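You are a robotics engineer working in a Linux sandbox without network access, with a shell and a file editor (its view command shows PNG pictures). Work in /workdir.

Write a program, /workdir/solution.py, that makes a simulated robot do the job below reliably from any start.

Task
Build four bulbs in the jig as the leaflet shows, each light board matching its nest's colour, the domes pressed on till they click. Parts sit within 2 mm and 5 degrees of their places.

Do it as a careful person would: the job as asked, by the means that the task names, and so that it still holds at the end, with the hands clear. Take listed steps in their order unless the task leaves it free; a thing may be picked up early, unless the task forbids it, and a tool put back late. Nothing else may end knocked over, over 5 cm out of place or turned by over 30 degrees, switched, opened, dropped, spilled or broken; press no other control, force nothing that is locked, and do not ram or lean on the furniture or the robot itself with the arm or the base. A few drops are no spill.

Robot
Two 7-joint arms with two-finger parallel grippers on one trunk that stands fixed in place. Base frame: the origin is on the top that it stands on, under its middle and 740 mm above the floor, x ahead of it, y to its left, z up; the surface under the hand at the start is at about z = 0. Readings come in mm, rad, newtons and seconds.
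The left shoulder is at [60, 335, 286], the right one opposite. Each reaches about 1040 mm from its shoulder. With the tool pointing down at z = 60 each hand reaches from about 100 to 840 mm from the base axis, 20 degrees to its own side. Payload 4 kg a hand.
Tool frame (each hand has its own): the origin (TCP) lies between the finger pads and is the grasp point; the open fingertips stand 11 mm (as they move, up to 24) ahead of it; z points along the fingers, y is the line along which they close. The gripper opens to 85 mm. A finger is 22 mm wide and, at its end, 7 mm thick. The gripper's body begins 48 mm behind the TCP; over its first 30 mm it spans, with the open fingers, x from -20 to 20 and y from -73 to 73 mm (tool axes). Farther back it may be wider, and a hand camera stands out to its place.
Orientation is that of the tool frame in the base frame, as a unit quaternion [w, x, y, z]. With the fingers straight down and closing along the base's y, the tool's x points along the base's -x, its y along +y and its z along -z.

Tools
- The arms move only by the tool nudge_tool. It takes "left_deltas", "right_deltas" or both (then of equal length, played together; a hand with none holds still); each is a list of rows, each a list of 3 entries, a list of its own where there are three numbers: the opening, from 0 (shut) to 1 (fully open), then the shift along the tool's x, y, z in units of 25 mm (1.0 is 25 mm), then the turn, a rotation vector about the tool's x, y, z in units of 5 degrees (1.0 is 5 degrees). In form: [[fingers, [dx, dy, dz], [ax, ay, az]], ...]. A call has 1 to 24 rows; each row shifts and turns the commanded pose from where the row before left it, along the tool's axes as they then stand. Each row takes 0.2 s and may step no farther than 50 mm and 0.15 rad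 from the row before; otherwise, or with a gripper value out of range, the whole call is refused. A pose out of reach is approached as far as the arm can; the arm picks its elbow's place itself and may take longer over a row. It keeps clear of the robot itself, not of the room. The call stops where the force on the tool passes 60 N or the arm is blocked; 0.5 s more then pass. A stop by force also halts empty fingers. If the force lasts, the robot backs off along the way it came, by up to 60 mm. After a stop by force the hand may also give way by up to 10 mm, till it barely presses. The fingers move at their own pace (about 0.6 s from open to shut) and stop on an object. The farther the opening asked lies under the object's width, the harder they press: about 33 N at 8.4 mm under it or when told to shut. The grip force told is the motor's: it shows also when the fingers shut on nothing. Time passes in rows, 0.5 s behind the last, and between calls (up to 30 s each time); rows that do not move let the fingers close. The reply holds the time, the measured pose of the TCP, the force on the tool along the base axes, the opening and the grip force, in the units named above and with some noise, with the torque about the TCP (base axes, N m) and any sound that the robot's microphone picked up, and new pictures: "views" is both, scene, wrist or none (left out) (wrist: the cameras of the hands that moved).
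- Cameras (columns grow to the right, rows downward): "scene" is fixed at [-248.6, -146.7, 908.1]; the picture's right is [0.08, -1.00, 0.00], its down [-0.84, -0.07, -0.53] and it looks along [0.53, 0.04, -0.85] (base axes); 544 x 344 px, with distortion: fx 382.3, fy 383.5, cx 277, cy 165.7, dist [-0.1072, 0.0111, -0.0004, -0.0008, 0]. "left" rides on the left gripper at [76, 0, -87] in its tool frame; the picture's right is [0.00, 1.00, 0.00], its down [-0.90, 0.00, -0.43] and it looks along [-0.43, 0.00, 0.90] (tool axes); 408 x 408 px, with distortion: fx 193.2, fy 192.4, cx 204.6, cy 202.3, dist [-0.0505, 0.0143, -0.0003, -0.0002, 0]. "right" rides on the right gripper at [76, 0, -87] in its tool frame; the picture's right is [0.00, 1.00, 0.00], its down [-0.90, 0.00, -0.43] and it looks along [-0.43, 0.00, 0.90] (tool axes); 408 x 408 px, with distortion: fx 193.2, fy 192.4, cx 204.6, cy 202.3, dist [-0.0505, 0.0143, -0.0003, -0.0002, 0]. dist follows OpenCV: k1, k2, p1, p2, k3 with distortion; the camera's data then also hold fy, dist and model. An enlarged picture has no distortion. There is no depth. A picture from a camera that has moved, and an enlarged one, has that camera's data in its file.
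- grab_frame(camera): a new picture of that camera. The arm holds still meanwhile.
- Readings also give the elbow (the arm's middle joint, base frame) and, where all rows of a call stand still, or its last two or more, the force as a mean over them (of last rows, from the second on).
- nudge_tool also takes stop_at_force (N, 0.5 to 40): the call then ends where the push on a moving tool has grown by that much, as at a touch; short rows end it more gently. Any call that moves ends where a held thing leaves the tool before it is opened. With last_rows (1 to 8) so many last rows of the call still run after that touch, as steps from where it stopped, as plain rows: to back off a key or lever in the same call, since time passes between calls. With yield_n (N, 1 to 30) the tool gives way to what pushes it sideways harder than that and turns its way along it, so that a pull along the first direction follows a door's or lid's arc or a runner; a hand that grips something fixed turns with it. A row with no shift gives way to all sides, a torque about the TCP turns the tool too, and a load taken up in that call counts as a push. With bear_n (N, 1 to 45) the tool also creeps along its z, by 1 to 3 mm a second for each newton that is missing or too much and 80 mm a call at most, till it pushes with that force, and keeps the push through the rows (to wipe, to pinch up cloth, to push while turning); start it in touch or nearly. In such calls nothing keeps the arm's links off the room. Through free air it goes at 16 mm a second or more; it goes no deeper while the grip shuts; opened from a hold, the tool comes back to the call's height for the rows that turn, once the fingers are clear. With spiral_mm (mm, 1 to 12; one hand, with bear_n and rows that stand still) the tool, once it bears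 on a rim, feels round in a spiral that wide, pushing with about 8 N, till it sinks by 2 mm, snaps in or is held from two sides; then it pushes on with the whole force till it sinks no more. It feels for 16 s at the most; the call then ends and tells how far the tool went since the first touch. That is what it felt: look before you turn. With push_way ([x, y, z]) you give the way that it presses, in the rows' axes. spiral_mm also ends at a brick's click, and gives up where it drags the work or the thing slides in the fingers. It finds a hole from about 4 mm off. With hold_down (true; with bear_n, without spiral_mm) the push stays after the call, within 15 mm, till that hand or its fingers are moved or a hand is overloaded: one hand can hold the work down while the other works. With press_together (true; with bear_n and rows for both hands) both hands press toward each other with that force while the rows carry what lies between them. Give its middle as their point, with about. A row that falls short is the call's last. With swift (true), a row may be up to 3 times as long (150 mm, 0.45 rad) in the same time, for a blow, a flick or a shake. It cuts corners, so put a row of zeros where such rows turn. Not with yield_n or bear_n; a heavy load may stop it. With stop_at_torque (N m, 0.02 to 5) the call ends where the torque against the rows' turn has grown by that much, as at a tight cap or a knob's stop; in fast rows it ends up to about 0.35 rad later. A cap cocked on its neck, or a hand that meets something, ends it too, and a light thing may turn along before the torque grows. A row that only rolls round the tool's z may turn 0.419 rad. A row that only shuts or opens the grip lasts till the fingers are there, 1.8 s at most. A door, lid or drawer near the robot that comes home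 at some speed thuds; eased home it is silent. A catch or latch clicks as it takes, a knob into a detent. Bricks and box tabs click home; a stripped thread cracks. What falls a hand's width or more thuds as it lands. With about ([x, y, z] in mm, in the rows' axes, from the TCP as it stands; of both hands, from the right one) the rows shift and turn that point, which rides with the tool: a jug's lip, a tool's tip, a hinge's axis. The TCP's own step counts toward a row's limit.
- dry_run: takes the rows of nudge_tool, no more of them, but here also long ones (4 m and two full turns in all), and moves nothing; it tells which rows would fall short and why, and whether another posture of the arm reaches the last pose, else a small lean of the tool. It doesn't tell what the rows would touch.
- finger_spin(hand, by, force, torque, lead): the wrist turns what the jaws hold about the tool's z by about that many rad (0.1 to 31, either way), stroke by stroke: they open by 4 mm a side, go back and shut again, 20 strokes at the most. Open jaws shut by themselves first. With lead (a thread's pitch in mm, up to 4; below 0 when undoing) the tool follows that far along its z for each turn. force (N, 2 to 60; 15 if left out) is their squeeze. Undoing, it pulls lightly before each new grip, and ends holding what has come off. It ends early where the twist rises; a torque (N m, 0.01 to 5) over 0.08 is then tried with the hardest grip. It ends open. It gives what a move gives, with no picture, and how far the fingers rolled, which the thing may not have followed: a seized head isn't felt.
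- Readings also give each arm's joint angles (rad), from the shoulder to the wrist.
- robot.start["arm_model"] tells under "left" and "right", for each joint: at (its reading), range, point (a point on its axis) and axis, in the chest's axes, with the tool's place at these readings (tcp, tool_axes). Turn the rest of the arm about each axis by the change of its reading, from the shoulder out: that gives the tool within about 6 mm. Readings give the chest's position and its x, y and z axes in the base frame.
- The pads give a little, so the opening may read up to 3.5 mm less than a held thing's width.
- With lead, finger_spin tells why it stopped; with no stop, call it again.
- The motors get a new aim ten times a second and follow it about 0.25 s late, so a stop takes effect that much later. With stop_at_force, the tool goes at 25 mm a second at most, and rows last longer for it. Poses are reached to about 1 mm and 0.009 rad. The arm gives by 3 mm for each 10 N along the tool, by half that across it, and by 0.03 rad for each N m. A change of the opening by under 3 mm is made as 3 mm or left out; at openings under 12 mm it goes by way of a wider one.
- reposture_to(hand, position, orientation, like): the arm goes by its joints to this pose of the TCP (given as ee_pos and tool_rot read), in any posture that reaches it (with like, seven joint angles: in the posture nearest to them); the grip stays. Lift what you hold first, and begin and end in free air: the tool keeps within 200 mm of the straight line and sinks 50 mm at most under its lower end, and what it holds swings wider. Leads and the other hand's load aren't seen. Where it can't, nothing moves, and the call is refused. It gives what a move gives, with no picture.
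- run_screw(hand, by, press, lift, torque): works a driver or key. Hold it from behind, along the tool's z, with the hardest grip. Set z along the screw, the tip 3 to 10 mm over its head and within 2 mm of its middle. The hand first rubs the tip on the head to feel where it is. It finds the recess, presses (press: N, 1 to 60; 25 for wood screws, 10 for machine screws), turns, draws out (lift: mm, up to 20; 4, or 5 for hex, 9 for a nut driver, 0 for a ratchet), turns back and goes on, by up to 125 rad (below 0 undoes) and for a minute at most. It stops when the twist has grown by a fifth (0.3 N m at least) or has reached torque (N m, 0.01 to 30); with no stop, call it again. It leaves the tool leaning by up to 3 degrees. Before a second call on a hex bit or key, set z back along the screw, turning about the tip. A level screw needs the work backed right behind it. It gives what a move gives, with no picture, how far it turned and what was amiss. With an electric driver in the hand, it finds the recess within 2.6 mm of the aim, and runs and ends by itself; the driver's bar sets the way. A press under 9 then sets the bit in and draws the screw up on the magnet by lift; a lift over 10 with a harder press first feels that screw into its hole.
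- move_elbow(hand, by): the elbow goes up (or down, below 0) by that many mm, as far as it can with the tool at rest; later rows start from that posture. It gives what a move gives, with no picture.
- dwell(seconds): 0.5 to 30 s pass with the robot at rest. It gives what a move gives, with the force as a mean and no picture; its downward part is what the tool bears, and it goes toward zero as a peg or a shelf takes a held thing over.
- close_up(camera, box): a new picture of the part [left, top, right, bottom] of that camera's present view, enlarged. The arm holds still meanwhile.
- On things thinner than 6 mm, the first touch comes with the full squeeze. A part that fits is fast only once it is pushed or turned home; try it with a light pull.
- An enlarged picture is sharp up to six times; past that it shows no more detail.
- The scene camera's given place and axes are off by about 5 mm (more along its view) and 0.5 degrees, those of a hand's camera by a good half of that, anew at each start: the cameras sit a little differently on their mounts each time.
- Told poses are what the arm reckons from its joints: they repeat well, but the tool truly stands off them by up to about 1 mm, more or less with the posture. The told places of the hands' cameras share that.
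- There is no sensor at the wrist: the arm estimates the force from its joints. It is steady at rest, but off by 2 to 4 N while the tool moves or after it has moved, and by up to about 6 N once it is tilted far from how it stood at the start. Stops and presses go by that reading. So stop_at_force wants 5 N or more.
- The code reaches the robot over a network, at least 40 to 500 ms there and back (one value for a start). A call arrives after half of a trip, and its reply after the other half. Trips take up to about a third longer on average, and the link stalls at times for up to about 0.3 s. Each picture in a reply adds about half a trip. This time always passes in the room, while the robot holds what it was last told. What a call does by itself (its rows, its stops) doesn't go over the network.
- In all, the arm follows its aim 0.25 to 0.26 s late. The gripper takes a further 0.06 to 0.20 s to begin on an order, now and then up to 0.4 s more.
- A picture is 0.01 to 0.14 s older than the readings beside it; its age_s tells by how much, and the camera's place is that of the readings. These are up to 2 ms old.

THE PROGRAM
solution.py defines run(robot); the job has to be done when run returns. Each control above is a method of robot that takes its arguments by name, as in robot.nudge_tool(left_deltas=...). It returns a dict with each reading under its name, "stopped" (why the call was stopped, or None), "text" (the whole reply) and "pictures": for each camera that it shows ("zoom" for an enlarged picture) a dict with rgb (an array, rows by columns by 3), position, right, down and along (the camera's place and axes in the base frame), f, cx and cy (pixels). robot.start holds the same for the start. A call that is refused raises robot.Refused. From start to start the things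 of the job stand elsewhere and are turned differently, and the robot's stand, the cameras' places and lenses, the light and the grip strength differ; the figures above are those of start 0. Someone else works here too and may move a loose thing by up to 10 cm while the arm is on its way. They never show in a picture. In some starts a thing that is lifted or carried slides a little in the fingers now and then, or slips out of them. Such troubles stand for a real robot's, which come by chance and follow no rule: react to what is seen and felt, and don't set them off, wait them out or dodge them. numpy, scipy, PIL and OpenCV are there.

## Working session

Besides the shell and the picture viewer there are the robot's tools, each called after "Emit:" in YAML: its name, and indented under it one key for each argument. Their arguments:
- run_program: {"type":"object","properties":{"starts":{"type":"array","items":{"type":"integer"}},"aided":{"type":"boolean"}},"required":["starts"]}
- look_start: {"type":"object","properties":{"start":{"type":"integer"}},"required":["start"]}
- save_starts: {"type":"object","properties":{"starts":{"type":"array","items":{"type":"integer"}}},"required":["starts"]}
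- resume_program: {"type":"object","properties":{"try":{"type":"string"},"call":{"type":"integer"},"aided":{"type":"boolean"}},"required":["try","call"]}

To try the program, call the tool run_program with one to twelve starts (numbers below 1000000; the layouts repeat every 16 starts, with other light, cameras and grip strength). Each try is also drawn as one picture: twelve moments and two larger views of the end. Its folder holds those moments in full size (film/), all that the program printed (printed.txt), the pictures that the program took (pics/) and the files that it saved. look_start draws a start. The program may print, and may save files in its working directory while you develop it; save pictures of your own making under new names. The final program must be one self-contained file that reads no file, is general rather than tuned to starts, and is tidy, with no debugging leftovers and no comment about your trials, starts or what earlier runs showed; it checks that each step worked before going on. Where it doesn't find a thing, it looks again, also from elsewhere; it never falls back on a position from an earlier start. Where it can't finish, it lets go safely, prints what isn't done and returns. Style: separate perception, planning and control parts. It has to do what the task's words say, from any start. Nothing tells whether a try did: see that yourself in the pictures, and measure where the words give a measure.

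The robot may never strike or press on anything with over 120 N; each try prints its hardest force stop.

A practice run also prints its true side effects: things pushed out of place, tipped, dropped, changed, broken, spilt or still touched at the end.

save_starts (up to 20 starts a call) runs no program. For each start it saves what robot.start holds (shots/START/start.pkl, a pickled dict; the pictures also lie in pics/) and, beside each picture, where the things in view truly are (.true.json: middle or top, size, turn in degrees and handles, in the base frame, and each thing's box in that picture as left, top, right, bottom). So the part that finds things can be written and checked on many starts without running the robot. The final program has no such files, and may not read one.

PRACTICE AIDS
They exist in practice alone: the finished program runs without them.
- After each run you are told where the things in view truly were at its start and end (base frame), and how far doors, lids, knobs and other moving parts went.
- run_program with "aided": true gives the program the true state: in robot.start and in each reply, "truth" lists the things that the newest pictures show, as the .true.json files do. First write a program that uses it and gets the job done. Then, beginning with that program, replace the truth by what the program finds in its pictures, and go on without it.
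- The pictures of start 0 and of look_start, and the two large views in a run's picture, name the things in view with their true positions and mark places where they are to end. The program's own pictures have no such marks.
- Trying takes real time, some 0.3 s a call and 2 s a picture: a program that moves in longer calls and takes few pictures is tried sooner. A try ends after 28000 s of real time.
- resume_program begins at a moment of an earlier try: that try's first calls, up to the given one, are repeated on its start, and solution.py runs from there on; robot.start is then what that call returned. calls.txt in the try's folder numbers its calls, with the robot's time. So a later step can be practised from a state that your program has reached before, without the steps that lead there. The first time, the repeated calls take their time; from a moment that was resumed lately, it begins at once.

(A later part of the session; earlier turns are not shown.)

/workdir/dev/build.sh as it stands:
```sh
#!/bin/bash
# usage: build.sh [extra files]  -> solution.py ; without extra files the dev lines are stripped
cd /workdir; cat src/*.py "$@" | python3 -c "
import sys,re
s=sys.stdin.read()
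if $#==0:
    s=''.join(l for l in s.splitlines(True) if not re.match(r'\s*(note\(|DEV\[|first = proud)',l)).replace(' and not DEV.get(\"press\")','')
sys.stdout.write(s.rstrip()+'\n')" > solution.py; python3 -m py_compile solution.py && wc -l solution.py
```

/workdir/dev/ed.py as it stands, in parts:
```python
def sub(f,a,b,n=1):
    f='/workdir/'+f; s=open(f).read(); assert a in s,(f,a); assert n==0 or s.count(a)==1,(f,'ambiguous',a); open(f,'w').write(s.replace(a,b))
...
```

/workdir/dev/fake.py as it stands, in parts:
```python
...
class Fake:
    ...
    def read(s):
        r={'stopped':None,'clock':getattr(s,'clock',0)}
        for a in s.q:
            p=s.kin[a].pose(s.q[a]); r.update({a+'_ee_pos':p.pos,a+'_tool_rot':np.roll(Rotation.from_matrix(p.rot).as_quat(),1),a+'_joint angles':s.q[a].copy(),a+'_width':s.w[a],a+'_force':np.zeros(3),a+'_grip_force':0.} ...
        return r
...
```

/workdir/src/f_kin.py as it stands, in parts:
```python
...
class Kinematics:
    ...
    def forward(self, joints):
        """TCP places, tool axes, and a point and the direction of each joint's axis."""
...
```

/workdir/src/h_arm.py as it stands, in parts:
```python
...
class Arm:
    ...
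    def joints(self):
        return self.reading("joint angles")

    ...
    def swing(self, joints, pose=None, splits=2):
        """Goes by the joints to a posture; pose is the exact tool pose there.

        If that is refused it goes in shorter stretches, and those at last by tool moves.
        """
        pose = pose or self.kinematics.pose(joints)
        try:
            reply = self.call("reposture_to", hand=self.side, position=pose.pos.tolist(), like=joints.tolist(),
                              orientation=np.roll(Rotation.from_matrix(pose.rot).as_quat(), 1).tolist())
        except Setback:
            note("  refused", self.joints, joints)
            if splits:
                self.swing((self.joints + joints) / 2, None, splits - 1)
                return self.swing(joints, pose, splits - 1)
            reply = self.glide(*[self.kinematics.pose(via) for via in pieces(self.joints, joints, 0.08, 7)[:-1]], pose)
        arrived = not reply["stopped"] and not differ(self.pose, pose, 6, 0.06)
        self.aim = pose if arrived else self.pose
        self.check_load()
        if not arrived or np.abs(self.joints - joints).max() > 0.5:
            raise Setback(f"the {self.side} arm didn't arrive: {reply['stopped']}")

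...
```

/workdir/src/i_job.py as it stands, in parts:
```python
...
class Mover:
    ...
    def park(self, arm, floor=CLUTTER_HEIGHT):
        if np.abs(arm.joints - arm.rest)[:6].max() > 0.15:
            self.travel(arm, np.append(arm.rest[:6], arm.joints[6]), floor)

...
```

Emit:
run_program:
  starts: [96,97,98,99,100,101]
  aided: true

```text
start 96: the program ran to its end; ended at 564 s after 166 calls; force stops 0; side effects: none; picture: runs/027_start96/film.png
truly, at the start (base frame, mm): bulb housing middle [363.0, 26.0, 19.0], turned -38.0 degrees; lamp driver middle [145.0, -168.0, 20.0], turned -166.0 degrees; heat sink middle [207.0, -242.0, 7.0], turned 104.0 degrees; orange light board middle [543.0, -331.0, 7.0], turned 112.0 degrees; bulb housing middle [243.0, -34.0, 31.0], turned 42.0 degrees; lamp driver middle [84.0, -119.0, 20.0], turned 6.0 degrees; heat sink middle [275.0, -285.0, 7.0], turned -92.0 degrees; orange light board middle [591.0, -409.0, 7.0], turned -157.0 degrees; bulb housing middle [73.0, 154.0, 31.0], turned 31.0 degrees; lamp driver middle [209.0, -81.0, 20.0], turned 100.0 degrees; heat sink middle [386.0, -325.0, 7.0], turned -152.0 degrees; blue light board middle [304.0, -454.0, 7.0], turned -91.0 degrees; bulb housing middle [312.0, 179.0, 31.0], turned -57.0 degrees; lamp driver middle [333.0, 116.0, 20.0], turned 39.0 degrees; heat sink middle [552.0, -470.0, 7.0], turned -141.0 degrees; blue light board middle [442.0, -400.0, 7.0], turned -29.0 degrees
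truly, at the end (base frame, mm): bulb housing middle [216.0, -292.0, 19.0], turned -150.0 degrees; lamp driver middle [145.0, -168.0, 20.0], turned -166.0 degrees; heat sink middle [207.0, -238.0, 7.0], turned 104.0 degrees; orange light board middle [543.0, -331.0, 7.0], turned 112.0 degrees; bulb housing middle [438.0, -171.0, 41.0], turned 25.0 degrees; lamp driver middle [84.0, -119.0, 20.0], turned 6.0 degrees; heat sink middle [275.0, -285.0, 7.0], turned -92.0 degrees; orange light board middle [591.0, -409.0, 7.0], turned -157.0 degrees; bulb housing middle [324.0, -58.0, 41.0], turned 1.0 degrees; lamp driver middle [209.0, -81.0, 20.0], turned 100.0 degrees; heat sink middle [396.0, -329.0, 7.0], turned -148.0 degrees; blue light board middle [304.0, -454.0, 7.0], turned -91.0 degrees; bulb housing middle [380.0, -114.0, 41.0], turned -57.0 degrees; lamp driver middle [333.0, 116.0, 20.0], turned 39.0 degrees; heat sink middle [552.0, -470.0, 7.0], turned -141.0 degrees; blue light board middle [442.0, -400.0, 7.0], turned -29.0 degrees
138 SETBACK INJECT housing [292.8 -46.7 125. ] u 0.61 jig [-150.3  -14.3  125. ] [real 201]
140 SETBACK the housing isn't in the right hand; the opening is 43.1 mm [real 204]
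166 SETBACK the housing isn't in its seat [real 229]
391 SETBACK INJECT housing [ 308.2 -227.5  166.9] u 0.70 jig [ -11.  -130.5  166.9] [real 539]
394 SETBACK the housing isn't in the right hand; the opening is 43.1 mm [real 542]
420 SETBACK the right arm didn't arrive: None [real 576]
429 SETBACK the right arm didn't arrive: None [real 591]
438 SETBACK the right arm didn't arrive: None [real 610]
447 SETBACK the right arm didn't arrive: None [real 623]
457 SETBACK the right arm didn't arrive: None [real 645]
466 SETBACK the right arm didn't arrive: None [real 660]
474 SETBACK the right arm didn't arrive: None [real 673]
483 SETBACK the right arm didn't arrive: None [real 689]
491 SETBACK the right arm didn't arrive: None [real 702]
499 SETBACK the right arm didn't arrive: None [real 717]
506 SETBACK the right arm didn't arrive: None [real 728]
511 SETBACK the right arm didn't arrive: None [real 732]
514 SETBACK the right arm didn't arrive: None [real 735]
516 SETBACK the right arm didn't arrive: None [real 738]
520 SETBACK the right arm didn't arrive: None [real 742]
522 SETBACK the right arm didn't arrive: None [real 744]
525 SETBACK the right arm didn't arrive: None [real 747]
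528 SETBACK the right arm didn't arrive: None [real 749]
532 SETBACK the right arm didn't arrive: None [real 751]
534 SETBACK the right arm didn't arrive: None [real 754]
537 SETBACK the right arm didn't arrive: None [real 756]
540 SETBACK the right arm didn't arrive: None [real 759]
544 SETBACK the right arm didn't arrive: None [real 761]
547 SETBACK the right arm didn't arrive: None [real 763]
550 SETBACK the right arm didn't arrive: None [real 766]
553 SETBACK the right arm didn't arrive: None [real 769]
556 SETBACK the right arm didn't arrive: None [real 772]
559 SETBACK the right arm didn't arrive: None [real 775]
562 SETBACK the right arm didn't arrive: None [real 778]
564 end [1, 1, 1, 0] [real 779 cpu 235 MB 316]
Not done: bulb 1 lacks its driver, sink, board, dome; bulb 2 lacks its driver, sink, board, dome; bulb 3 lacks its driver, sink, board, dome; bulb 4 lacks its housing, driver, sink, board, dome.

start 97: the program ran to its end; ended at 1311 s after 499 calls; force stops 0; side effects: none; picture: runs/027_start97/film.png
truly, at the start (base frame, mm): bulb housing middle [138.0, -246.0, 31.0], turned -35.0 degrees; lamp driver middle [93.0, -203.0, 20.0], turned 90.0 degrees; heat sink middle [323.0, 182.0, 7.0], turned -110.0 degrees; orange light board middle [584.0, -226.0, 7.0], turned -175.0 degrees; bulb housing middle [427.0, -69.0, 19.0], turned -80.0 degrees; lamp driver middle [272.0, -179.0, 20.0], turned 123.0 degrees; orange light board middle [795.0, -320.0, 7.0], turned 109.0 degrees; bulb housing middle [158.0, 178.0, 18.0], turned -164.0 degrees; lamp driver middle [188.0, -109.0, 20.0], turned 53.0 degrees; heat sink middle [348.0, -198.0, 7.0], turned -29.0 degrees; blue light board middle [247.0, -344.0, 7.0], turned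 178.0 degrees; bulb housing middle [376.0, 67.0, 31.0], turned -22.0 degrees; lamp driver middle [279.0, -252.0, 20.0], turned -165.0 degrees; heat sink middle [365.0, -367.0, 7.0], turned 22.0 degrees; blue light board middle [545.0, -174.0, 7.0], turned -135.0 degrees; bulb dome middle [591.0, -498.0, 22.0], turned 27.0 degrees
truly, at the end (base frame, mm): heat sink middle [323.0, 182.0, 7.0], turned -110.0 degrees; orange light board middle [380.0, -114.0, 84.0], turned -160.0 degrees; bulb housing middle [386.0, -60.0, 23.0], turned 139.0 degrees; lamp driver middle [494.0, -227.0, 44.0], turned 126.0 degrees; orange light board middle [795.0, -320.0, 7.0], turned 109.0 degrees; lamp driver middle [188.0, -109.0, 20.0], turned 53.0 degrees; heat sink middle [437.0, -171.0, 73.0], turned -28.0 degrees; bulb housing middle [380.0, -114.0, 41.0], turned -40.0 degrees; blue light board middle [493.0, -227.0, 84.0], turned -149.0 degrees; bulb dome middle [437.0, -171.0, 88.0], turned 102.0 degrees; bulb dome middle [380.0, -114.0, 88.0], turned 37.0 degrees; bulb dome middle [618.0, -326.0, 22.0], turned -40.0 degrees; bulb dome middle [494.0, -228.0, 88.0], turned 67.0 degrees
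144 SETBACK INJECT housing [456.2 -68.1 122.9] u 0.61 jig [-19.3  85.3 122.9] [real 199]
148 SETBACK the housing isn't in the right hand; the opening is 43.2 mm [real 202]
316 SETBACK the housing isn't in the right hand; the opening is 42.8 mm [real 400]
456 SETBACK INJECT housing [ 442.4 -306.4  117.8] u 0.70 jig [139.5 -93.  117.8] [real 594]
461 SETBACK the housing isn't in the right hand; the opening is 43.2 mm [real 598]
482 SETBACK the housing isn't in its seat [real 627]
548 SETBACK INJECT housing [ 401.7 -307.4  121.2] u 0.78 jig [ 111.3 -122.5  121.2] [real 727]
552 SETBACK the housing isn't in the right hand; the opening is 58.0 mm [real 729]
665 SETBACK there is no way to grasp the housing as it seems to lie [real 868]
706 SETBACK there is no way to grasp the housing as it seems to lie [real 911]
726 SETBACK there is no way to grasp the housing as it seems to lie [real 930]
758 SETBACK the housing needs another grip [real 958]
758 SETBACK there is no way to grasp the housing as it seems to lie [real 963]
770 SETBACK there is no way to grasp the housing as it seems to lie [real 977]
814 SETBACK the housing needs another grip [real 1012]
814 SETBACK there is no way to grasp the housing as it seems to lie [real 1016]
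1081 SETBACK INJECT board [ 357.6 -269.7  115.9] u 0.50 jig [  53.4 -127.   115.9] [real 1253]
1084 SETBACK the board isn't in the left hand; the opening is 5.2 mm [real 1256]
1106 SETBACK the board isn't in its seat [real 1273]
1311 end [0, 5, 5, 5] [real 1465 cpu 346 MB 316]
Not done: bulb 1 lacks its housing, driver, sink, board, dome.

start 98: the program ran to its end; ended at 1670 s after 644 calls; force stops 0; side effects: none; picture: runs/027_start98/film.png
truly, at the start (base frame, mm): bulb housing middle [380.0, 261.0, 31.0], turned -56.0 degrees; lamp driver middle [246.0, -30.0, 20.0], turned 63.0 degrees; heat sink middle [201.0, -315.0, 7.0], turned -42.0 degrees; orange light board middle [676.0, -371.0, 7.0], turned -169.0 degrees; bulb housing middle [436.0, -88.0, 31.0], turned -114.0 degrees; lamp driver middle [73.0, -51.0, 20.0], turned 162.0 degrees; heat sink middle [245.0, -170.0, 7.0], turned -62.0 degrees; orange light board middle [394.0, -347.0, 7.0], turned -96.0 degrees; bulb housing middle [298.0, 6.0, 31.0], turned -23.0 degrees; lamp driver middle [286.0, -134.0, 20.0], turned -12.0 degrees; heat sink middle [128.0, -217.0, 7.0], turned -150.0 degrees; blue light board middle [738.0, -494.0, 7.0], turned 32.0 degrees; bulb housing middle [192.0, 263.0, 31.0], turned -101.0 degrees; lamp driver middle [497.0, -155.0, 20.0], turned 59.0 degrees; heat sink middle [295.0, -290.0, 7.0], turned -107.0 degrees; blue light board middle [651.0, -540.0, 7.0], turned -42.0 degrees
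truly, at the end (base frame, mm): bulb housing middle [494.0, -228.0, 41.0], turned -147.0 degrees; lamp driver middle [323.0, -58.0, 44.0], turned 47.0 degrees; bulb housing middle [381.0, -115.0, 41.0], turned -171.0 degrees; bulb housing middle [324.0, -58.0, 41.0], turned -46.0 degrees; lamp driver middle [437.0, -172.0, 44.0], turned -43.0 degrees; bulb housing middle [437.0, -171.0, 41.0], turned -48.0 degrees; lamp driver middle [494.0, -228.0, 44.0], turned -117.0 degrees; bulb dome middle [381.0, -115.0, 88.0], turned -132.0 degrees; bulb dome middle [494.0, -228.0, 88.0], turned 12.0 degrees; bulb dome middle [437.0, -171.0, 88.0], turned -156.0 degrees; bulb dome middle [324.0, -58.0, 88.0], turned 96.0 degrees
158 SETBACK INJECT housing [314.4 -32.2 125.3] u 0.61 jig [-143.1   10.7  125.3] [real 202]
162 SETBACK the housing isn't in the right hand; the opening is 43.2 mm [real 204]
182 SETBACK the housing isn't in its seat [real 224]
236 SETBACK the housing isn't in the right hand; the opening is 43.2 mm [real 290]
290 SETBACK the right arm didn't arrive: None [real 345]
380 SETBACK INJECT housing [357.1 -35.9 126.3] u 0.70 jig [-110.5   38.4  126.3] [real 470]
383 SETBACK the housing isn't in the right hand; the opening is 43.2 mm [real 473]
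409 SETBACK the housing isn't in its seat [real 500]
459 SETBACK INJECT housing [ 437.4 -151.8  135.8] u 0.78 jig [ 28.4  13.8 135.8] [real 554]
462 SETBACK the housing isn't in the right hand; the opening is 43.2 mm [real 556]
482 SETBACK the housing isn't in its seat [real 580]
529 SETBACK the housing needs another grip [real 657]
549 SETBACK the housing needs another grip [real 687]
613 SETBACK the housing needs another grip [real 772]
924 SETBACK INJECT driver [ 494.5 -190.6  123.8] u 0.50 jig [ 96.2  27.1 123.8] [real 1078]
927 SETBACK the driver isn't in the right hand; the opening is 11.2 mm [real 1081]
942 SETBACK the driver isn't in its seat [real 1093]
1198 SETBACK the sink doesn't go into its seat [real 1342]
1669 end [5, 5, 5, 5] [real 1785 cpu 388 MB 315]
Four bulbs are built.

start 99: the program ran to its end; ended at 956 s after 422 calls; force stops 0; side effects: none; picture: runs/027_start99/film.png
truly, at the start (base frame, mm): bulb housing middle [314.0, 14.0, 31.0], turned 151.0 degrees; lamp driver middle [136.0, -94.0, 20.0], turned 119.0 degrees; heat sink middle [391.0, -331.0, 7.0], turned 141.0 degrees; orange light board middle [449.0, -109.0, 7.0], turned 155.0 degrees; bulb housing middle [105.0, 10.0, 31.0], turned -51.0 degrees; lamp driver middle [305.0, -203.0, 20.0], turned 164.0 degrees; heat sink middle [579.0, -268.0, 7.0], turned -26.0 degrees; orange light board middle [211.0, -276.0, 7.0], turned -73.0 degrees; bulb housing middle [225.0, -164.0, 31.0], turned 163.0 degrees; lamp driver middle [339.0, -247.0, 20.0], turned 170.0 degrees; heat sink middle [147.0, -231.0, 7.0], turned 165.0 degrees; blue light board middle [553.0, -351.0, 7.0], turned 148.0 degrees; bulb housing middle [32.0, 114.0, 31.0], turned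 -28.0 degrees; lamp driver middle [317.0, -140.0, 20.0], turned 78.0 degrees; heat sink middle [520.0, -300.0, 7.0], turned 57.0 degrees; blue light board middle [706.0, -452.0, 7.0], turned 53.0 degrees
truly, at the end (base frame, mm): bulb housing middle [324.0, -58.0, 41.0], turned 150.0 degrees; heat sink middle [494.0, -228.0, 73.0], turned 171.0 degrees; orange light board middle [324.0, -57.0, 84.0], turned 84.0 degrees; bulb housing middle [381.0, -115.0, 41.0], turned -51.0 degrees; lamp driver middle [324.0, -58.0, 44.0], turned 160.0 degrees; heat sink middle [381.0, -114.0, 73.0], turned 26.0 degrees; bulb housing middle [494.0, -228.0, 41.0], turned -113.0 degrees; lamp driver middle [380.0, -114.0, 44.0], turned 166.0 degrees; heat sink middle [324.0, -57.0, 73.0], turned 116.0 degrees; blue light board middle [494.0, -228.0, 84.0], turned 163.0 degrees; bulb housing middle [467.0, -59.0, 19.0], turned 122.0 degrees; lamp driver middle [317.0, -140.0, 20.0], turned 78.0 degrees; heat sink middle [520.0, -300.0, 7.0], turned 57.0 degrees; blue light board middle [706.0, -452.0, 7.0], turned 53.0 degrees; bulb dome middle [440.0, -523.0, 22.0], turned -150.0 degrees; bulb dome middle [381.0, -115.0, 88.0], turned -79.0 degrees
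118 SETBACK INJECT housing [ 290.5 -101.1  126.2] u 0.61 jig [-112.4  -53.9  126.2] [real 166]
121 SETBACK the housing isn't in the left hand; the opening is 43.8 mm [real 169]
139 SETBACK the housing isn't in its seat [real 188]
281 SETBACK INJECT housing [356.  -43.5 124.4] u 0.70 jig [-106.5   33.2  124.4] [real 350]
284 SETBACK the housing isn't in the right hand; the opening is 43.8 mm [real 353]
302 SETBACK the housing isn't in its seat [real 370]
353 SETBACK INJECT board [ 358.8 -355.8   99.4] u 0.78 jig [ 115.7 -186.4   99.4] [real 434]
356 SETBACK the board isn't in the right hand; the opening is 5.6 mm [real 436]
365 SETBACK there is no way to grasp the housing as it seems to lie [real 454]
383 SETBACK there is no way to grasp the housing as it seems to lie [real 480]
396 SETBACK there is no way to grasp the housing as it seems to lie [real 495]
411 SETBACK there is no way to grasp the housing as it seems to lie [real 521]
430 SETBACK there is no way to grasp the housing as it seems to lie [real 543]
444 SETBACK there is no way to grasp the housing as it seems to lie [real 562]
460 SETBACK there is no way to grasp the housing as it seems to lie [real 579]
475 SETBACK there is no way to grasp the housing as it seems to lie [real 598]
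488 SETBACK there is no way to grasp the housing as it seems to lie [real 615]
505 SETBACK there is no way to grasp the housing as it seems to lie [real 642]
855 SETBACK INJECT dome [ 714.5 -242.2  139.8] u 0.50 jig [287.9 145.  139.8] [real 971]
858 SETBACK the dome isn't in the right hand; the opening is 46.5 mm [real 974]
956 end [5, 5, 0, 5] [real 1072 cpu 213 MB 316]
Not done: bulb 3 lacks its housing, driver, sink, board, dome.

start 100: the program ran to its end; ended at 1351 s after 536 calls; force stops 0; side effects: none; picture: runs/027_start100/film.png
truly, at the start (base frame, mm): bulb housing middle [183.0, -193.0, 31.0], turned 147.0 degrees; lamp driver middle [78.0, -117.0, 20.0], turned -140.0 degrees; heat sink middle [270.0, -212.0, 7.0], turned 172.0 degrees; orange light board middle [610.0, -340.0, 7.0], turned 114.0 degrees; bulb housing middle [243.0, -19.0, 21.0], turned 30.0 degrees; lamp driver middle [120.0, 200.0, 20.0], turned -118.0 degrees; heat sink middle [213.0, -115.0, 7.0], turned -57.0 degrees; orange light board middle [548.0, -536.0, 7.0], turned 60.0 degrees; bulb housing middle [363.0, 197.0, 31.0], turned -76.0 degrees; lamp driver middle [159.0, -30.0, 20.0], turned 78.0 degrees; heat sink middle [316.0, -295.0, 7.0], turned 4.0 degrees; blue light board middle [685.0, -370.0, 7.0], turned 30.0 degrees; bulb housing middle [287.0, 274.0, 31.0], turned 158.0 degrees; lamp driver middle [338.0, -194.0, 20.0], turned -22.0 degrees; heat sink middle [525.0, -448.0, 7.0], turned 147.0 degrees; blue light board middle [730.0, -229.0, 7.0], turned -7.0 degrees
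truly, at the end (base frame, mm): bulb housing middle [437.0, -171.0, 41.0], turned 122.0 degrees; lamp driver middle [78.0, -117.0, 20.0], turned -140.0 degrees; heat sink middle [269.0, -218.0, 7.0], turned 172.0 degrees; orange light board middle [380.0, -115.0, 84.0], turned 129.0 degrees; bulb housing middle [381.0, -115.0, 41.0], turned -122.0 degrees; heat sink middle [380.0, -115.0, 73.0], turned -26.0 degrees; orange light board middle [548.0, -536.0, 7.0], turned 60.0 degrees; bulb housing middle [455.0, -112.0, 19.0], turned -152.0 degrees; heat sink middle [436.0, -171.0, 73.0], turned 34.0 degrees; blue light board middle [493.0, -228.0, 84.0], turned 75.0 degrees; bulb housing middle [493.0, -228.0, 41.0], turned 158.0 degrees; lamp driver middle [493.0, -227.0, 44.0], turned -95.0 degrees; heat sink middle [493.0, -228.0, 73.0], turned -169.0 degrees; bulb dome middle [393.0, -475.0, 22.0], turned 167.0 degrees; bulb dome middle [437.0, -171.0, 88.0], turned -12.0 degrees; bulb dome middle [381.0, -115.0, 88.0], turned -67.0 degrees
131 SETBACK INJECT housing [ 278.2 -115.5  125.7] u 0.61 jig [-112.7  -72.6  125.7] [real 191]
134 SETBACK the housing isn't in the left hand; the opening is 43.2 mm [real 194]
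156 SETBACK the housing isn't in its seat [real 217]
267 SETBACK INJECT housing [426.5 -75.9 147.3] u 0.70 jig [-34.8  59.7 147.3] [real 356]
270 SETBACK the housing isn't in the right hand; the opening is 43.6 mm [real 358]
291 SETBACK the housing isn't in its seat [real 375]
352 SETBACK INJECT housing [291.2 -84.  113.3] u 0.78 jig [-125.5  -41.1  113.3] [real 445]
355 SETBACK the housing isn't in the right hand; the opening is 43.2 mm [real 448]
378 SETBACK the housing isn't in its seat [real 485]
478 SETBACK the housing isn't where it was [real 626]
509 SETBACK the housing needs another grip [real 669]
530 SETBACK the housing isn't where it was [real 694]
626 SETBACK there is no way to grasp the housing as it seems to lie [real 792]
655 SETBACK there is no way to grasp the housing as it seems to lie [real 825]
683 SETBACK there is no way to grasp the housing as it seems to lie [real 854]
698 SETBACK there is no way to grasp the housing as it seems to lie [real 872]
725 SETBACK there is no way to grasp the housing as it seems to lie [real 900]
741 SETBACK there is no way to grasp the housing as it seems to lie [real 918]
855 SETBACK INJECT driver [ 419.  -202.1  126.1] u 0.50 jig [ 48.4 -35.5 126.1] [real 1012]
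858 SETBACK the driver isn't in the right hand; the opening is 11.2 mm [real 1013]
877 SETBACK the driver isn't in its seat [real 1032]
945 SETBACK the driver needs another grip [real 1110]
960 SETBACK the driver needs another grip [real 1128]
977 SETBACK the driver needs another grip [real 1149]
1351 end [0, 5, 5, 5] [real 1495 cpu 362 MB 316]
Not done: bulb 1 lacks its housing, driver, sink, board, dome.

start 101: the program ran to its end; ended at 1329 s after 579 calls; force stops 0; side effects: none; picture: runs/027_start101/film.png
truly, at the start (base frame, mm): bulb housing middle [147.0, 89.0, 37.0], turned -43.0 degrees; lamp driver middle [208.0, -125.0, 20.0], turned -53.0 degrees; heat sink middle [316.0, -236.0, 7.0], turned -174.0 degrees; orange light board middle [535.0, -314.0, 7.0], turned -42.0 degrees; bulb housing middle [387.0, -37.0, 31.0], turned -83.0 degrees; lamp driver middle [388.0, -221.0, 20.0], turned -75.0 degrees; heat sink middle [157.0, -64.0, 7.0], turned -6.0 degrees; orange light board middle [581.0, -234.0, 7.0], turned -139.0 degrees; bulb housing middle [278.0, 154.0, 31.0], turned -55.0 degrees; heat sink middle [208.0, -224.0, 7.0], turned -11.0 degrees; blue light board middle [726.0, -217.0, 7.0], turned 148.0 degrees; bulb housing middle [317.0, 51.0, 31.0], turned 135.0 degrees; lamp driver middle [54.0, 54.0, 20.0], turned -146.0 degrees; heat sink middle [493.0, -430.0, 7.0], turned 109.0 degrees; blue light board middle [217.0, -343.0, 7.0], turned 109.0 degrees; bulb dome middle [458.0, -108.0, 22.0], turned 96.0 degrees
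truly, at the end (base frame, mm): bulb housing middle [324.0, -58.0, 41.0], turned -76.0 degrees; lamp driver middle [354.0, -105.0, 20.0], turned -21.0 degrees; heat sink middle [437.0, -171.0, 73.0], turned 142.0 degrees; orange light board middle [324.0, -58.0, 84.0], turned 33.0 degrees; bulb housing middle [437.0, -171.0, 41.0], turned -97.0 degrees; lamp driver middle [437.0, -172.0, 44.0], turned -77.0 degrees; heat sink middle [325.0, -58.0, 73.0], turned -52.0 degrees; orange light board middle [581.0, -234.0, 7.0], turned -139.0 degrees; bulb housing middle [381.0, -115.0, 41.0], turned -55.0 degrees; heat sink middle [208.0, -224.0, 7.0], turned -11.0 degrees; blue light board middle [494.0, -228.0, 84.0], turned -152.0 degrees; bulb housing middle [493.0, -228.0, 41.0], turned 121.0 degrees; bulb dome middle [458.0, -108.0, 22.0], turned 96.0 degrees; bulb dome middle [493.0, -228.0, 88.0], turned 76.0 degrees; bulb dome middle [437.0, -171.0, 88.0], turned 82.0 degrees; bulb dome middle [324.0, -58.0, 88.0], turned -8.0 degrees
131 SETBACK INJECT housing [268.    9.7 125.3] u 0.61 jig [-206.5    7.1  125.3] [real 160]
134 SETBACK the housing isn't in the right hand; the opening is 43.5 mm [real 162]
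149 SETBACK the housing isn't in its seat [real 178]
328 SETBACK INJECT driver [ 326.  -106.3  126. ] u 0.70 jig [-83.3 -33.3 126. ] [real 373]
330 SETBACK the driver isn't in the right hand; the opening is 11.1 mm [real 375]
343 SETBACK the driver isn't in its seat [real 389]
381 SETBACK INJECT driver [351.5 -36.4 121.1] u 0.78 jig [-115.    34.   121.1] [real 425]
384 SETBACK the driver isn't in the right hand; the opening is 11.1 mm [real 428]
401 SETBACK the driver isn't in its seat [real 441]
467 SETBACK the driver isn't where it was [real 527]
762 SETBACK the driver isn't where it was [real 816]
872 SETBACK the right arm didn't arrive: None [real 915]
882 SETBACK the right arm didn't arrive: None [real 929]
892 SETBACK the right arm didn't arrive: None [real 946]
902 SETBACK the right arm didn't arrive: None [real 959]
913 SETBACK the right arm didn't arrive: None [real 973]
923 SETBACK the right arm didn't arrive: None [real 987]
933 SETBACK the right arm didn't arrive: None [real 1001]
1097 SETBACK INJECT board [ 339.6 -269.   114.5] u 0.50 jig [  41.9 -138.1  114.5] [real 1136]
1100 SETBACK the board isn't in the left hand; the opening is 5.1 mm [real 1139]
1118 SETBACK the board isn't in its seat [real 1153]
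1227 SETBACK the dome doesn't go into its seat [real 1266]
1329 end [5, 1, 5, 5] [real 1367 cpu 247 MB 349]
Not done: bulb 2 lacks its driver, sink, board, dome.
```

```bash
cd /workdir && sed -n '/^391/,/^457/p' runs/027_start96/log.txt | cut -c1-260; grep -n "" runs/027_start96/calls.txt | sed -n '118,134p' | cut -c1-330
```

```text
391 SETBACK INJECT housing [ 308.2 -227.5  166.9] u 0.70 jig [ -11.  -130.5  166.9]
394 SETBACK the housing isn't in the right hand; the opening is 43.1 mm
399   pic 29
399 look round [ 334.1 -247.1  198.9] ['board [ 441.4 -401.     6.4] 0 0.55', 'sink [ 394.7 -329.1    6.9] 0 0.50', 'sink [ 207.8 -236.4    6.8] 0 0.46', 'sink [ 274.7 -284.7    6.8] 0 0.44', 'housing [ 215.9 -291.3   18.9] 74 0.40']
399 housing [ 215.9 -291.3   18.9] tilt 74 left None cost 10.8 lean 14 slant 0
420 SETBACK the right arm didn't arrive: None
420 housing [ 215.9 -291.3   18.9] tilt 74 left None cost 10.8 lean 14 slant 0
429 SETBACK the right arm didn't arrive: None
429 housing [ 215.9 -291.3   18.9] tilt 74 left None cost 10.8 lean 14 slant 0
438 SETBACK the right arm didn't arrive: None
438 housing [ 215.9 -291.3   18.9] tilt 74 left None cost 10.8 lean 14 slant 0
447 SETBACK the right arm didn't arrive: None
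447 housing [ 215.9 -291.3   18.9] tilt 74 left None cost 10.8 lean 14 slant 0
457 SETBACK the right arm didn't arrive: None
118:118 362.0 s nudge_tool
119:119 363.5 s nudge_tool
120:120 364.7 s nudge_tool
121:121 366.8 s nudge_tool
122:122 372.0 s nudge_tool
123:123 375.1 s reposture_to
124:124 375.3 s close_up
125:125 384.3 s nudge_tool
126:126 385.9 s nudge_tool
127:127 388.1 s nudge_tool
128:128 390.9 s reposture_to
129:129 392.3 s nudge_tool
130:130 393.9 s reposture_to
131:131 395.9 s nudge_tool
132:132 398.9 s reposture_to
133:133 399.1 s close_up
134:134 413.7 s nudge_tool
```

View /workdir/runs/027_start96/film.png

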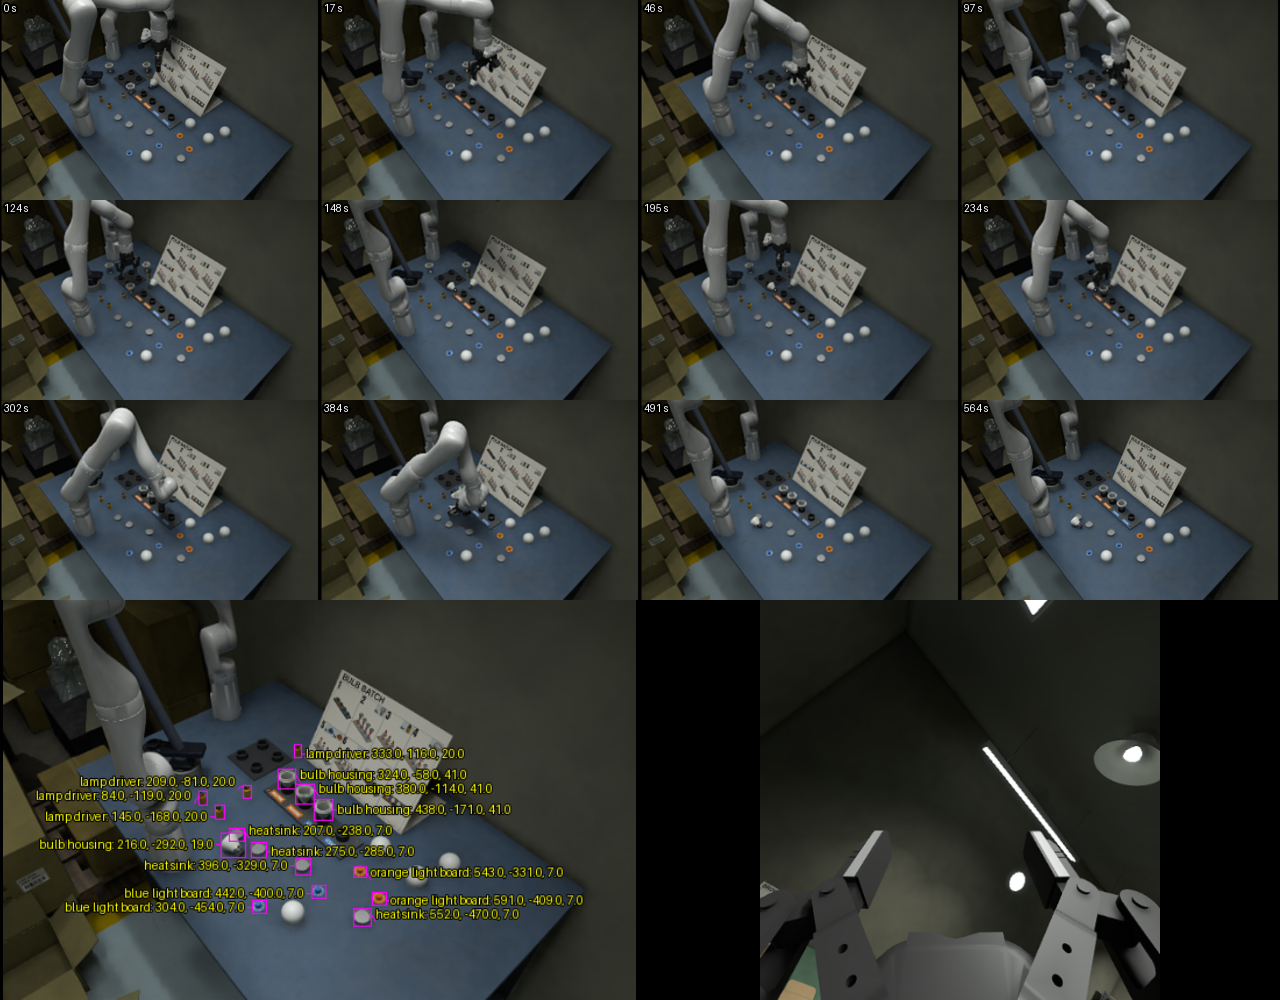

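```bash
cd /workdir && sed -n '134,142p' runs/027_start96/calls.txt; sed -n 1,98p src/f_kin.py; python3 dev/resume.py 027_96 29 '
np.set_printoptions(precision=3)
print(right.joints, right.rest, right.kinematics.limits.T)
_s=Arm.swing
def sw(self,joints,pose=None,splits=2):
    try: _s(self,joints,pose,splits)
    finally: print(self.side,"want",joints,"got",self.joints,self.pose.pos-self.kinematics.pose(joints).pos, self.readings["text"][:100])
Arm.swing=sw
for _ in range(2):
    with suppress(Setback): job.mover.park(right)
'
```

```text
134 413.7 s nudge_tool
135 416.8 s reposture_to
136 419.7 s reposture_to
137 428.6 s reposture_to
138 438.2 s reposture_to
139 447.1 s reposture_to
140 456.9 s reposture_to
141 465.8 s reposture_to
142 474.3 s reposture_to
# ======================================================================================
# Planning: kinematics and clearances
# ======================================================================================

WRIST_TO_TCP = 310.0
TUCKED = np.array([0, 0, 0, 0.7, 0, 1.85, 0])


class Kinematics:
    """One arm's joints, for many postures at a time."""

    def __init__(self, model, chest):
        self.axes = unit(np.array(model["axis"], float))
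        self.points = np.array(model["point"], float) + chest
        self.at = np.array(model["at"], float)
        self.limits = np.array(model["range"], float)
        self.tool = Pose(np.array(model["tcp"], float) + chest, np.array(model["tool_axes"], float).T)
        self.skews = [np.cross(np.eye(3), axis) for axis in self.axes]
        self.sense = np.sign(self.axes[0, 2])

    def forward(self, joints):
        """TCP places, tool axes, and a point and the direction of each joint's axis."""
        joints = np.atleast_2d(joints)
        rot, shift = np.tile(np.eye(3), (len(joints), 1, 1)), np.zeros((len(joints), 3))
        points, axes = np.empty((2, len(joints), 7, 3))
        for i, (skew, point) in enumerate(zip(self.skews, self.points)):
            points[:, i], axes[:, i] = rot @ point + shift, rot @ self.axes[i]
            angle = (joints[:, i] - self.at[i])[:, None, None]
            rot = rot @ (np.eye(3) + np.sin(angle) * skew + (1 - np.cos(angle)) * (skew @ skew))
            shift = points[:, i] - rot @ point
        return rot @ self.tool.pos + shift, rot @ self.tool.rot, points, axes

    def pose(self, joints):
        pos, rot, _, _ = self.forward(joints)
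        return Pose(pos[0], Rotation.from_matrix(rot[0]).as_matrix())

    def step(self, joints, pos, rot, free=np.ones(7)):
        """The least joint motion toward the tool poses, as the arm itself makes it; and the miss."""
        now, axes_now, points, axes = self.forward(joints)
        jacobian = np.concatenate([np.cross(axes, now[:, None] - points) / 1000, axes], 2) * free[:, None]
        twist = Rotation.from_matrix(rot @ axes_now.transpose(0, 2, 1)).as_rotvec()
        error = np.concatenate([(pos - now) / 1000, twist], 1)
        square = jacobian.transpose(0, 2, 1) @ jacobian + 1e-5 * np.eye(6)
        change = (jacobian @ np.linalg.solve(square, error[..., None]))[..., 0]
        change /= np.maximum(1, np.abs(change).max(1, keepdims=True) / 0.4)
        return joints + change, np.linalg.norm(error, axis=1)

    def solve(self, pos, rot, swivel):
        """Elbow-up postures that reach the poses with the third joint at swivel, and whose each one is."""
        reach = pos - WRIST_TO_TCP * rot[:, :, 2] - self.points[0]
        joints = np.tile([0, 0.5, 0, 1.7, 0, 0.94, 0], (len(pos), 1))
        joints[:, 0] = self.sense * bearing(reach.T)
        seed = self.forward(joints)[1]
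        joints[:, 6] = self.sense * (bearing(rot[:, :, 1].T) - bearing(seed[:, :, 1].T))
        for i in range(15):
            joints[:, 2] = swivel * min(1, i / 7)
            joints, miss = self.step(joints, pos, rot, np.array([1, 1, 0, 1, 1, 1, 1.0]))
        flipped = joints * [1, 1, 1, 1, 1, -1, 1] + [0, 0, 0, 0, np.pi, 0, np.pi]
        joints, index = wrap(np.vstack([joints, flipped])), np.tile(np.arange(len(pos)), 2)
        fine = (miss[index] < 1e-3) & self.allows(joints) & (np.abs(joints[:, 4]) < 2.3)
        return joints[fine], index[fine]

    def follow(self, joints, start, end, rot):
        """The postures after straight tool moves, and which of them stay within the joints' ranges."""
        fine = np.ones(len(joints), bool)
        for share in (0.2, 0.4, 0.6, 0.8, 1, 1, 1):
            joints, miss = self.step(joints, start + share * (end - start), rot)
            fine &= self.allows(joints)
        return joints, fine & (miss < 1e-3)

    def within(self, joints, margin):
        return ((joints > self.limits[:, 0] + margin) & (joints < self.limits[:, 1] - margin)).all(1)

    def allows(self, joints):
        """Which postures are fit for tool moves: off the joints' stops, and neither elbow nor wrist straight."""
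        margin = np.array([0.1, 0.1, 0.1, 0.05, 0.1, 0.08, 0.12])
        return self.within(joints, margin) & (joints[:, 3] > 0.35) & (np.abs(joints[:, 5]) > 0.2)

    def links(self, joints):
        """Spheres (x, y, z, radius) round the upper arm and the forearm."""
        points = self.forward(joints)[2]
        shoulder, elbow, wrist = points[:, 1], points[:, 3], points[:, 5]
        chain = [(shoulder + s * (elbow - shoulder), r) for s, r in zip(np.linspace(0, 1, 8), UPPER_ARM_RADII)]
        chain += [(elbow + s * (wrist - elbow), 52) for s in np.linspace(0, 1, 7)[1:]]
        return np.stack([np.column_stack([p, np.full(len(p), r)]) for p, r in chain], 1)

    def spheres(self, joints):
        """Spheres round the whole arm in one posture."""
        hand = np.vstack([HAND_SPHERES, (0, -30, -20, 40), (0, 30, -20, 40)])
        return np.vstack([self.links(joints)[0], place_spheres(hand, *self.forward(joints)[:2])[0]])


UPPER_ARM_RADII = (62, 58, 52, 50, 50, 52, 58, 60)


def finger_spheres(opening):
    """Points and spheres (x, y, z, radius) that outline the fingers, in the tool frame."""
    half, tip = opening / 2, fingertip_reach(opening)
CompletedProcess(args=['/workdir/dev/build.sh', 'dev/z_dev.py', '/tmp/z_resume.py'], returncode=0, stdout='2353 solution.py\n', stderr='')
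```

Emit:
resume_program:
  try: "runs/027_start96"
  call: 133
  aided: true

```text
start 96: the program ran to its end; ended at 408 s after 5 calls; force stops 0; side effects: none; picture: runs/028_start96/film.png
truly, at the start (base frame, mm): bulb housing middle [363.0, 26.0, 19.0], turned -38.0 degrees; lamp driver middle [145.0, -168.0, 20.0], turned -166.0 degrees; heat sink middle [207.0, -242.0, 7.0], turned 104.0 degrees; orange light board middle [543.0, -331.0, 7.0], turned 112.0 degrees; bulb housing middle [243.0, -34.0, 31.0], turned 42.0 degrees; lamp driver middle [84.0, -119.0, 20.0], turned 6.0 degrees; heat sink middle [275.0, -285.0, 7.0], turned -92.0 degrees; orange light board middle [591.0, -409.0, 7.0], turned -157.0 degrees; bulb housing middle [73.0, 154.0, 31.0], turned 31.0 degrees; lamp driver middle [209.0, -81.0, 20.0], turned 100.0 degrees; heat sink middle [386.0, -325.0, 7.0], turned -152.0 degrees; blue light board middle [304.0, -454.0, 7.0], turned -91.0 degrees; bulb housing middle [312.0, 179.0, 31.0], turned -57.0 degrees; lamp driver middle [333.0, 116.0, 20.0], turned 39.0 degrees; heat sink middle [552.0, -470.0, 7.0], turned -141.0 degrees; blue light board middle [442.0, -400.0, 7.0], turned -29.0 degrees
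truly, at the end (base frame, mm): bulb housing middle [216.0, -292.0, 19.0], turned -150.0 degrees; lamp driver middle [145.0, -168.0, 20.0], turned -166.0 degrees; heat sink middle [207.0, -238.0, 7.0], turned 104.0 degrees; orange light board middle [543.0, -331.0, 7.0], turned 112.0 degrees; bulb housing middle [438.0, -171.0, 41.0], turned 25.0 degrees; lamp driver middle [84.0, -119.0, 20.0], turned 6.0 degrees; heat sink middle [275.0, -285.0, 7.0], turned -92.0 degrees; orange light board middle [591.0, -409.0, 7.0], turned -157.0 degrees; bulb housing middle [324.0, -58.0, 41.0], turned 1.0 degrees; lamp driver middle [209.0, -81.0, 20.0], turned 100.0 degrees; heat sink middle [396.0, -329.0, 7.0], turned -148.0 degrees; blue light board middle [304.0, -454.0, 7.0], turned -91.0 degrees; bulb housing middle [380.0, -114.0, 41.0], turned -57.0 degrees; lamp driver middle [333.0, 116.0, 20.0], turned 39.0 degrees; heat sink middle [552.0, -470.0, 7.0], turned -141.0 degrees; blue light board middle [442.0, -400.0, 7.0], turned -29.0 degrees
[ 0.3    0.047 -0.003  2.072  0.002  1.018  1.004] [-0.782  0.     0.     0.45   0.     0.6    0.   ] [[-3.054 -2.199 -3.054  0.035 -3.054 -2.042 -3.054]
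 [ 3.054  2.199  3.054  2.531  3.054  2.042  3.054]]
right want [-0.241  0.024 -0.002  1.261  0.001  0.809  1.004] got [ 0.003  0.023  0.255  1.258 -0.019  0.819  1.021] [ 0.507 -0.865 -0.232] clock: 402.5
left_ee_pos: [346.8, 43.3, 1143.7]
left_tool_rot: [0.494, 0.494, -0.085, 0.71]
left_for
right want [-0.782  0.     0.     0.45   0.     0.6    1.004] got [-0.251 -0.017  0.496  0.466  0.049  0.6    0.988] [-0.433  0.07  -0.489] clock: 405.4
left_ee_pos: [346.8, 43.3, 1143.7]
left_tool_rot: [0.494, 0.494, -0.085, 0.71]
left_for
right want [-0.782  0.     0.     0.45   0.     0.6    0.988] got [-0.251 -0.016  0.496  0.464  0.047  0.6    0.974] [-0.033  0.569 -0.39 ] clock: 407.5
left_ee_pos: [346.8, 43.3, 1143.7]
left_tool_rot: [0.494, 0.494, -0.085, 0.71]
left_for
408 end [1, 1, 1, 0] [real 250 cpu 1 MB 104]
408 end [1, 1, 1, 0]
 ['bulb 1 lacks its driver, sink, board, dome', 'bulb 2 lacks its driver, sink, board, dome', 'bulb 3 lacks its driver, sink, board, dome', 'bulb 4 lacks its housing, driver, sink, board, dome']
```

```bash
cd /workdir && python3 - <<'E'
exec(open('dev/ed.py').read())
sub('src/f_kin.py','''    def within(self, joints, margin):''','''    def apart(self, first, second):
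        """How far the joints' places lie apart in two postures; with the upper arm upright, their angles don't tell."""
        points = self.forward([first, second])[2]
        return np.linalg.norm(points[0] - points[1], axis=1).max()

    def within(self, joints, margin):''')
sub('src/h_arm.py','''        if not arrived or np.abs(self.joints - joints).max() > 0.5:''','''        if not arrived or self.kinematics.apart(self.joints, joints) > 80 or abs(self.joints[4] - joints[4]) > 0.8:''')
sub('src/i_job.py','''        if np.abs(arm.joints - arm.rest)[:6].max() > 0.15:''','''        if arm.kinematics.apart(arm.joints, arm.rest) > 80:''')
E
python3 - <<'E'
from PIL import Image
ims=[Image.open(f'/workdir/runs/027_start{n}/film.png').crop((150,640,500,900)).resize((700,520)) for n in (97,99,100,101)]
W=Image.new('RGB',(1400,1040))
for k,i in enumerate(ims): W.paste(i,((k%2)*700,(k//2)*520))
W.save('/tmp/m.png')
E
ls runs/027_start97/film | head -20; sed -n '/^548/,/^814/p' runs/027_start97/log.txt | grep -v "  pic" | cut -c1-200 | head -40
```

```text
00_0s.png
01_35s.png
02_104s.png
03_146s.png
04_212s.png
05_303s.png
06_431s.png
07_615s.png
08_850s.png
09_996s.png
10_1165s.png
11_1311s.png
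548 SETBACK INJECT housing [ 401.7 -307.4  121.2] u 0.78 jig [ 111.3 -122.5  121.2]
552 SETBACK the housing isn't in the right hand; the opening is 58.0 mm
560 look round [ 379.8 -279.4  123.2] ['dome [ 525.6 -379.    22.3] 0 0.63', 'board [ 247.5 -344.1    6.4] 0 0.57', 'driver [ 279.7 -251.8   19.5] 0 0.56', 'sink [ 352.9 -376.7    6.8] 0 0.53', 'drive
560 housing [ 489.8 -313.5   18.9] tilt 74 right None cost 9.2 lean 0 slant 0
574   seen [-0.2  0.4 -0. ] score 0.39
585   grasped width 66.0 force 27 lag [ 0.2 -0.3  0.4]
587   aside [ 446.6 -342.9   20.2] lean 0 rest 74 cost 13.4
618 housing [ 440.1 -339.9   18.9] tilt 74 right 3 cost 4.4 lean 38 slant 0
632   seen [-5.5  5.4  0. ] score 0.50
645   grasped width 51.6 force 33 lag [-0.5  0.7 -0.4]
656   held FREE [-0.1 -0.3  1.1] tilt [ 0.5 -0.1 -0.3] sup 0.58 level 0.37
656   seat [-0.2  0.7  0. ] sup 0.60 n 149
662   down end [-0.3  0.4  0.4] F [ 0.8 -0.8  2.5]
665   placed True [-0.3  0.3  0. ] sup 0.68
665 SETBACK there is no way to grasp the housing as it seems to lie
680 look round [386.6 -57.4  21.8] ['driver [ 273.8 -178.2   19.5] 0 0.54', 'board [ 545.3 -173.     6.4] 0 0.52', 'sink [ 350.3 -195.3    6.8] 0 0.44', 'sink [380.5 -66.6   6.8] 0 0.29']
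694 look round [ 440. -110.    0.] ['board [ 546.1 -173.2    6.4] 0 0.57', 'board [ 584.4 -225.     6.4] 0 0.43', 'sink [ 351.3 -195.6    6.8] 0 0.42', 'driver [ 274.3 -177.3   19.5] 0 0.32', 'sink [3
706 look round [ 220. -110.    0.] ['driver [  92.2 -202.8   19.5] 0 0.65', 'driver [ 188.  -107.8   19.5] 0 0.55', 'driver [ 280.  -250.7   19.5] 0 0.53', 'driver [ 272.9 -178.2   19.5] 0 0.52', 'sin
706 SETBACK there is no way to grasp the housing as it seems to lie
726 look round [389.1 -59.5  21.8] ['board [ 546.1 -173.2    6.4] 0 0.57', 'driver [ 274.4 -178.7   19.5] 0 0.56', 'sink [ 350.4 -195.5    6.8] 0 0.42', 'housing [386.9 -59.   21.8] 63 0.32']
726 SETBACK there is no way to grasp the housing as it seems to lie
741 look round [386.9 -59.   21.8] ['sink [ 348.1 -198.     6.8] 0 0.61', 'board [ 546.1 -173.2    6.4] 0 0.57', 'driver [ 274.4 -178.7   19.5] 0 0.56', 'housing [377.6 -75.6  18.9] 74 0.33']
741 housing [377.6 -75.6  18.9] tilt 74 left 0 cost 13.1 lean 14 slant 0
758   seen [ 8.9 16.2  2.8] score 0.30
758 SETBACK the housing needs another grip
758 SETBACK there is no way to grasp the housing as it seems to lie
770 look round [386.5 -59.3  21.8] ['driver [ 273.3 -178.2   19.5] 0 0.54', 'board [ 545.  -173.1    6.4] 0 0.47', 'sink [ 350.1 -195.1    6.8] 0 0.42', 'housing [387.4 -58.7  21.8] 63 0.28']
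770 SETBACK there is no way to grasp the housing as it seems to lie
784 look round [387.4 -58.7  21.8] ['driver [ 273.7 -178.7   19.5] 0 0.58', 'board [ 545.  -173.1    6.4] 0 0.47', 'sink [ 348.5 -195.2    6.8] 0 0.44', 'sink [375.2 -66.5   6.8] 0 0.31']
797 look round [ 440. -110.    0.] ['board [ 584.3 -225.2    6.4] 0 0.61', 'driver [ 273.7 -178.7   19.5] 0 0.58', 'sink [ 349.  -197.7    6.8] 0 0.55', 'board [ 545.5 -173.6    6.4] 0 0.42', 'housing
797 housing [380.2 -75.2  18.9] tilt 74 left 0 cost 12.8 lean 14 slant 26
```

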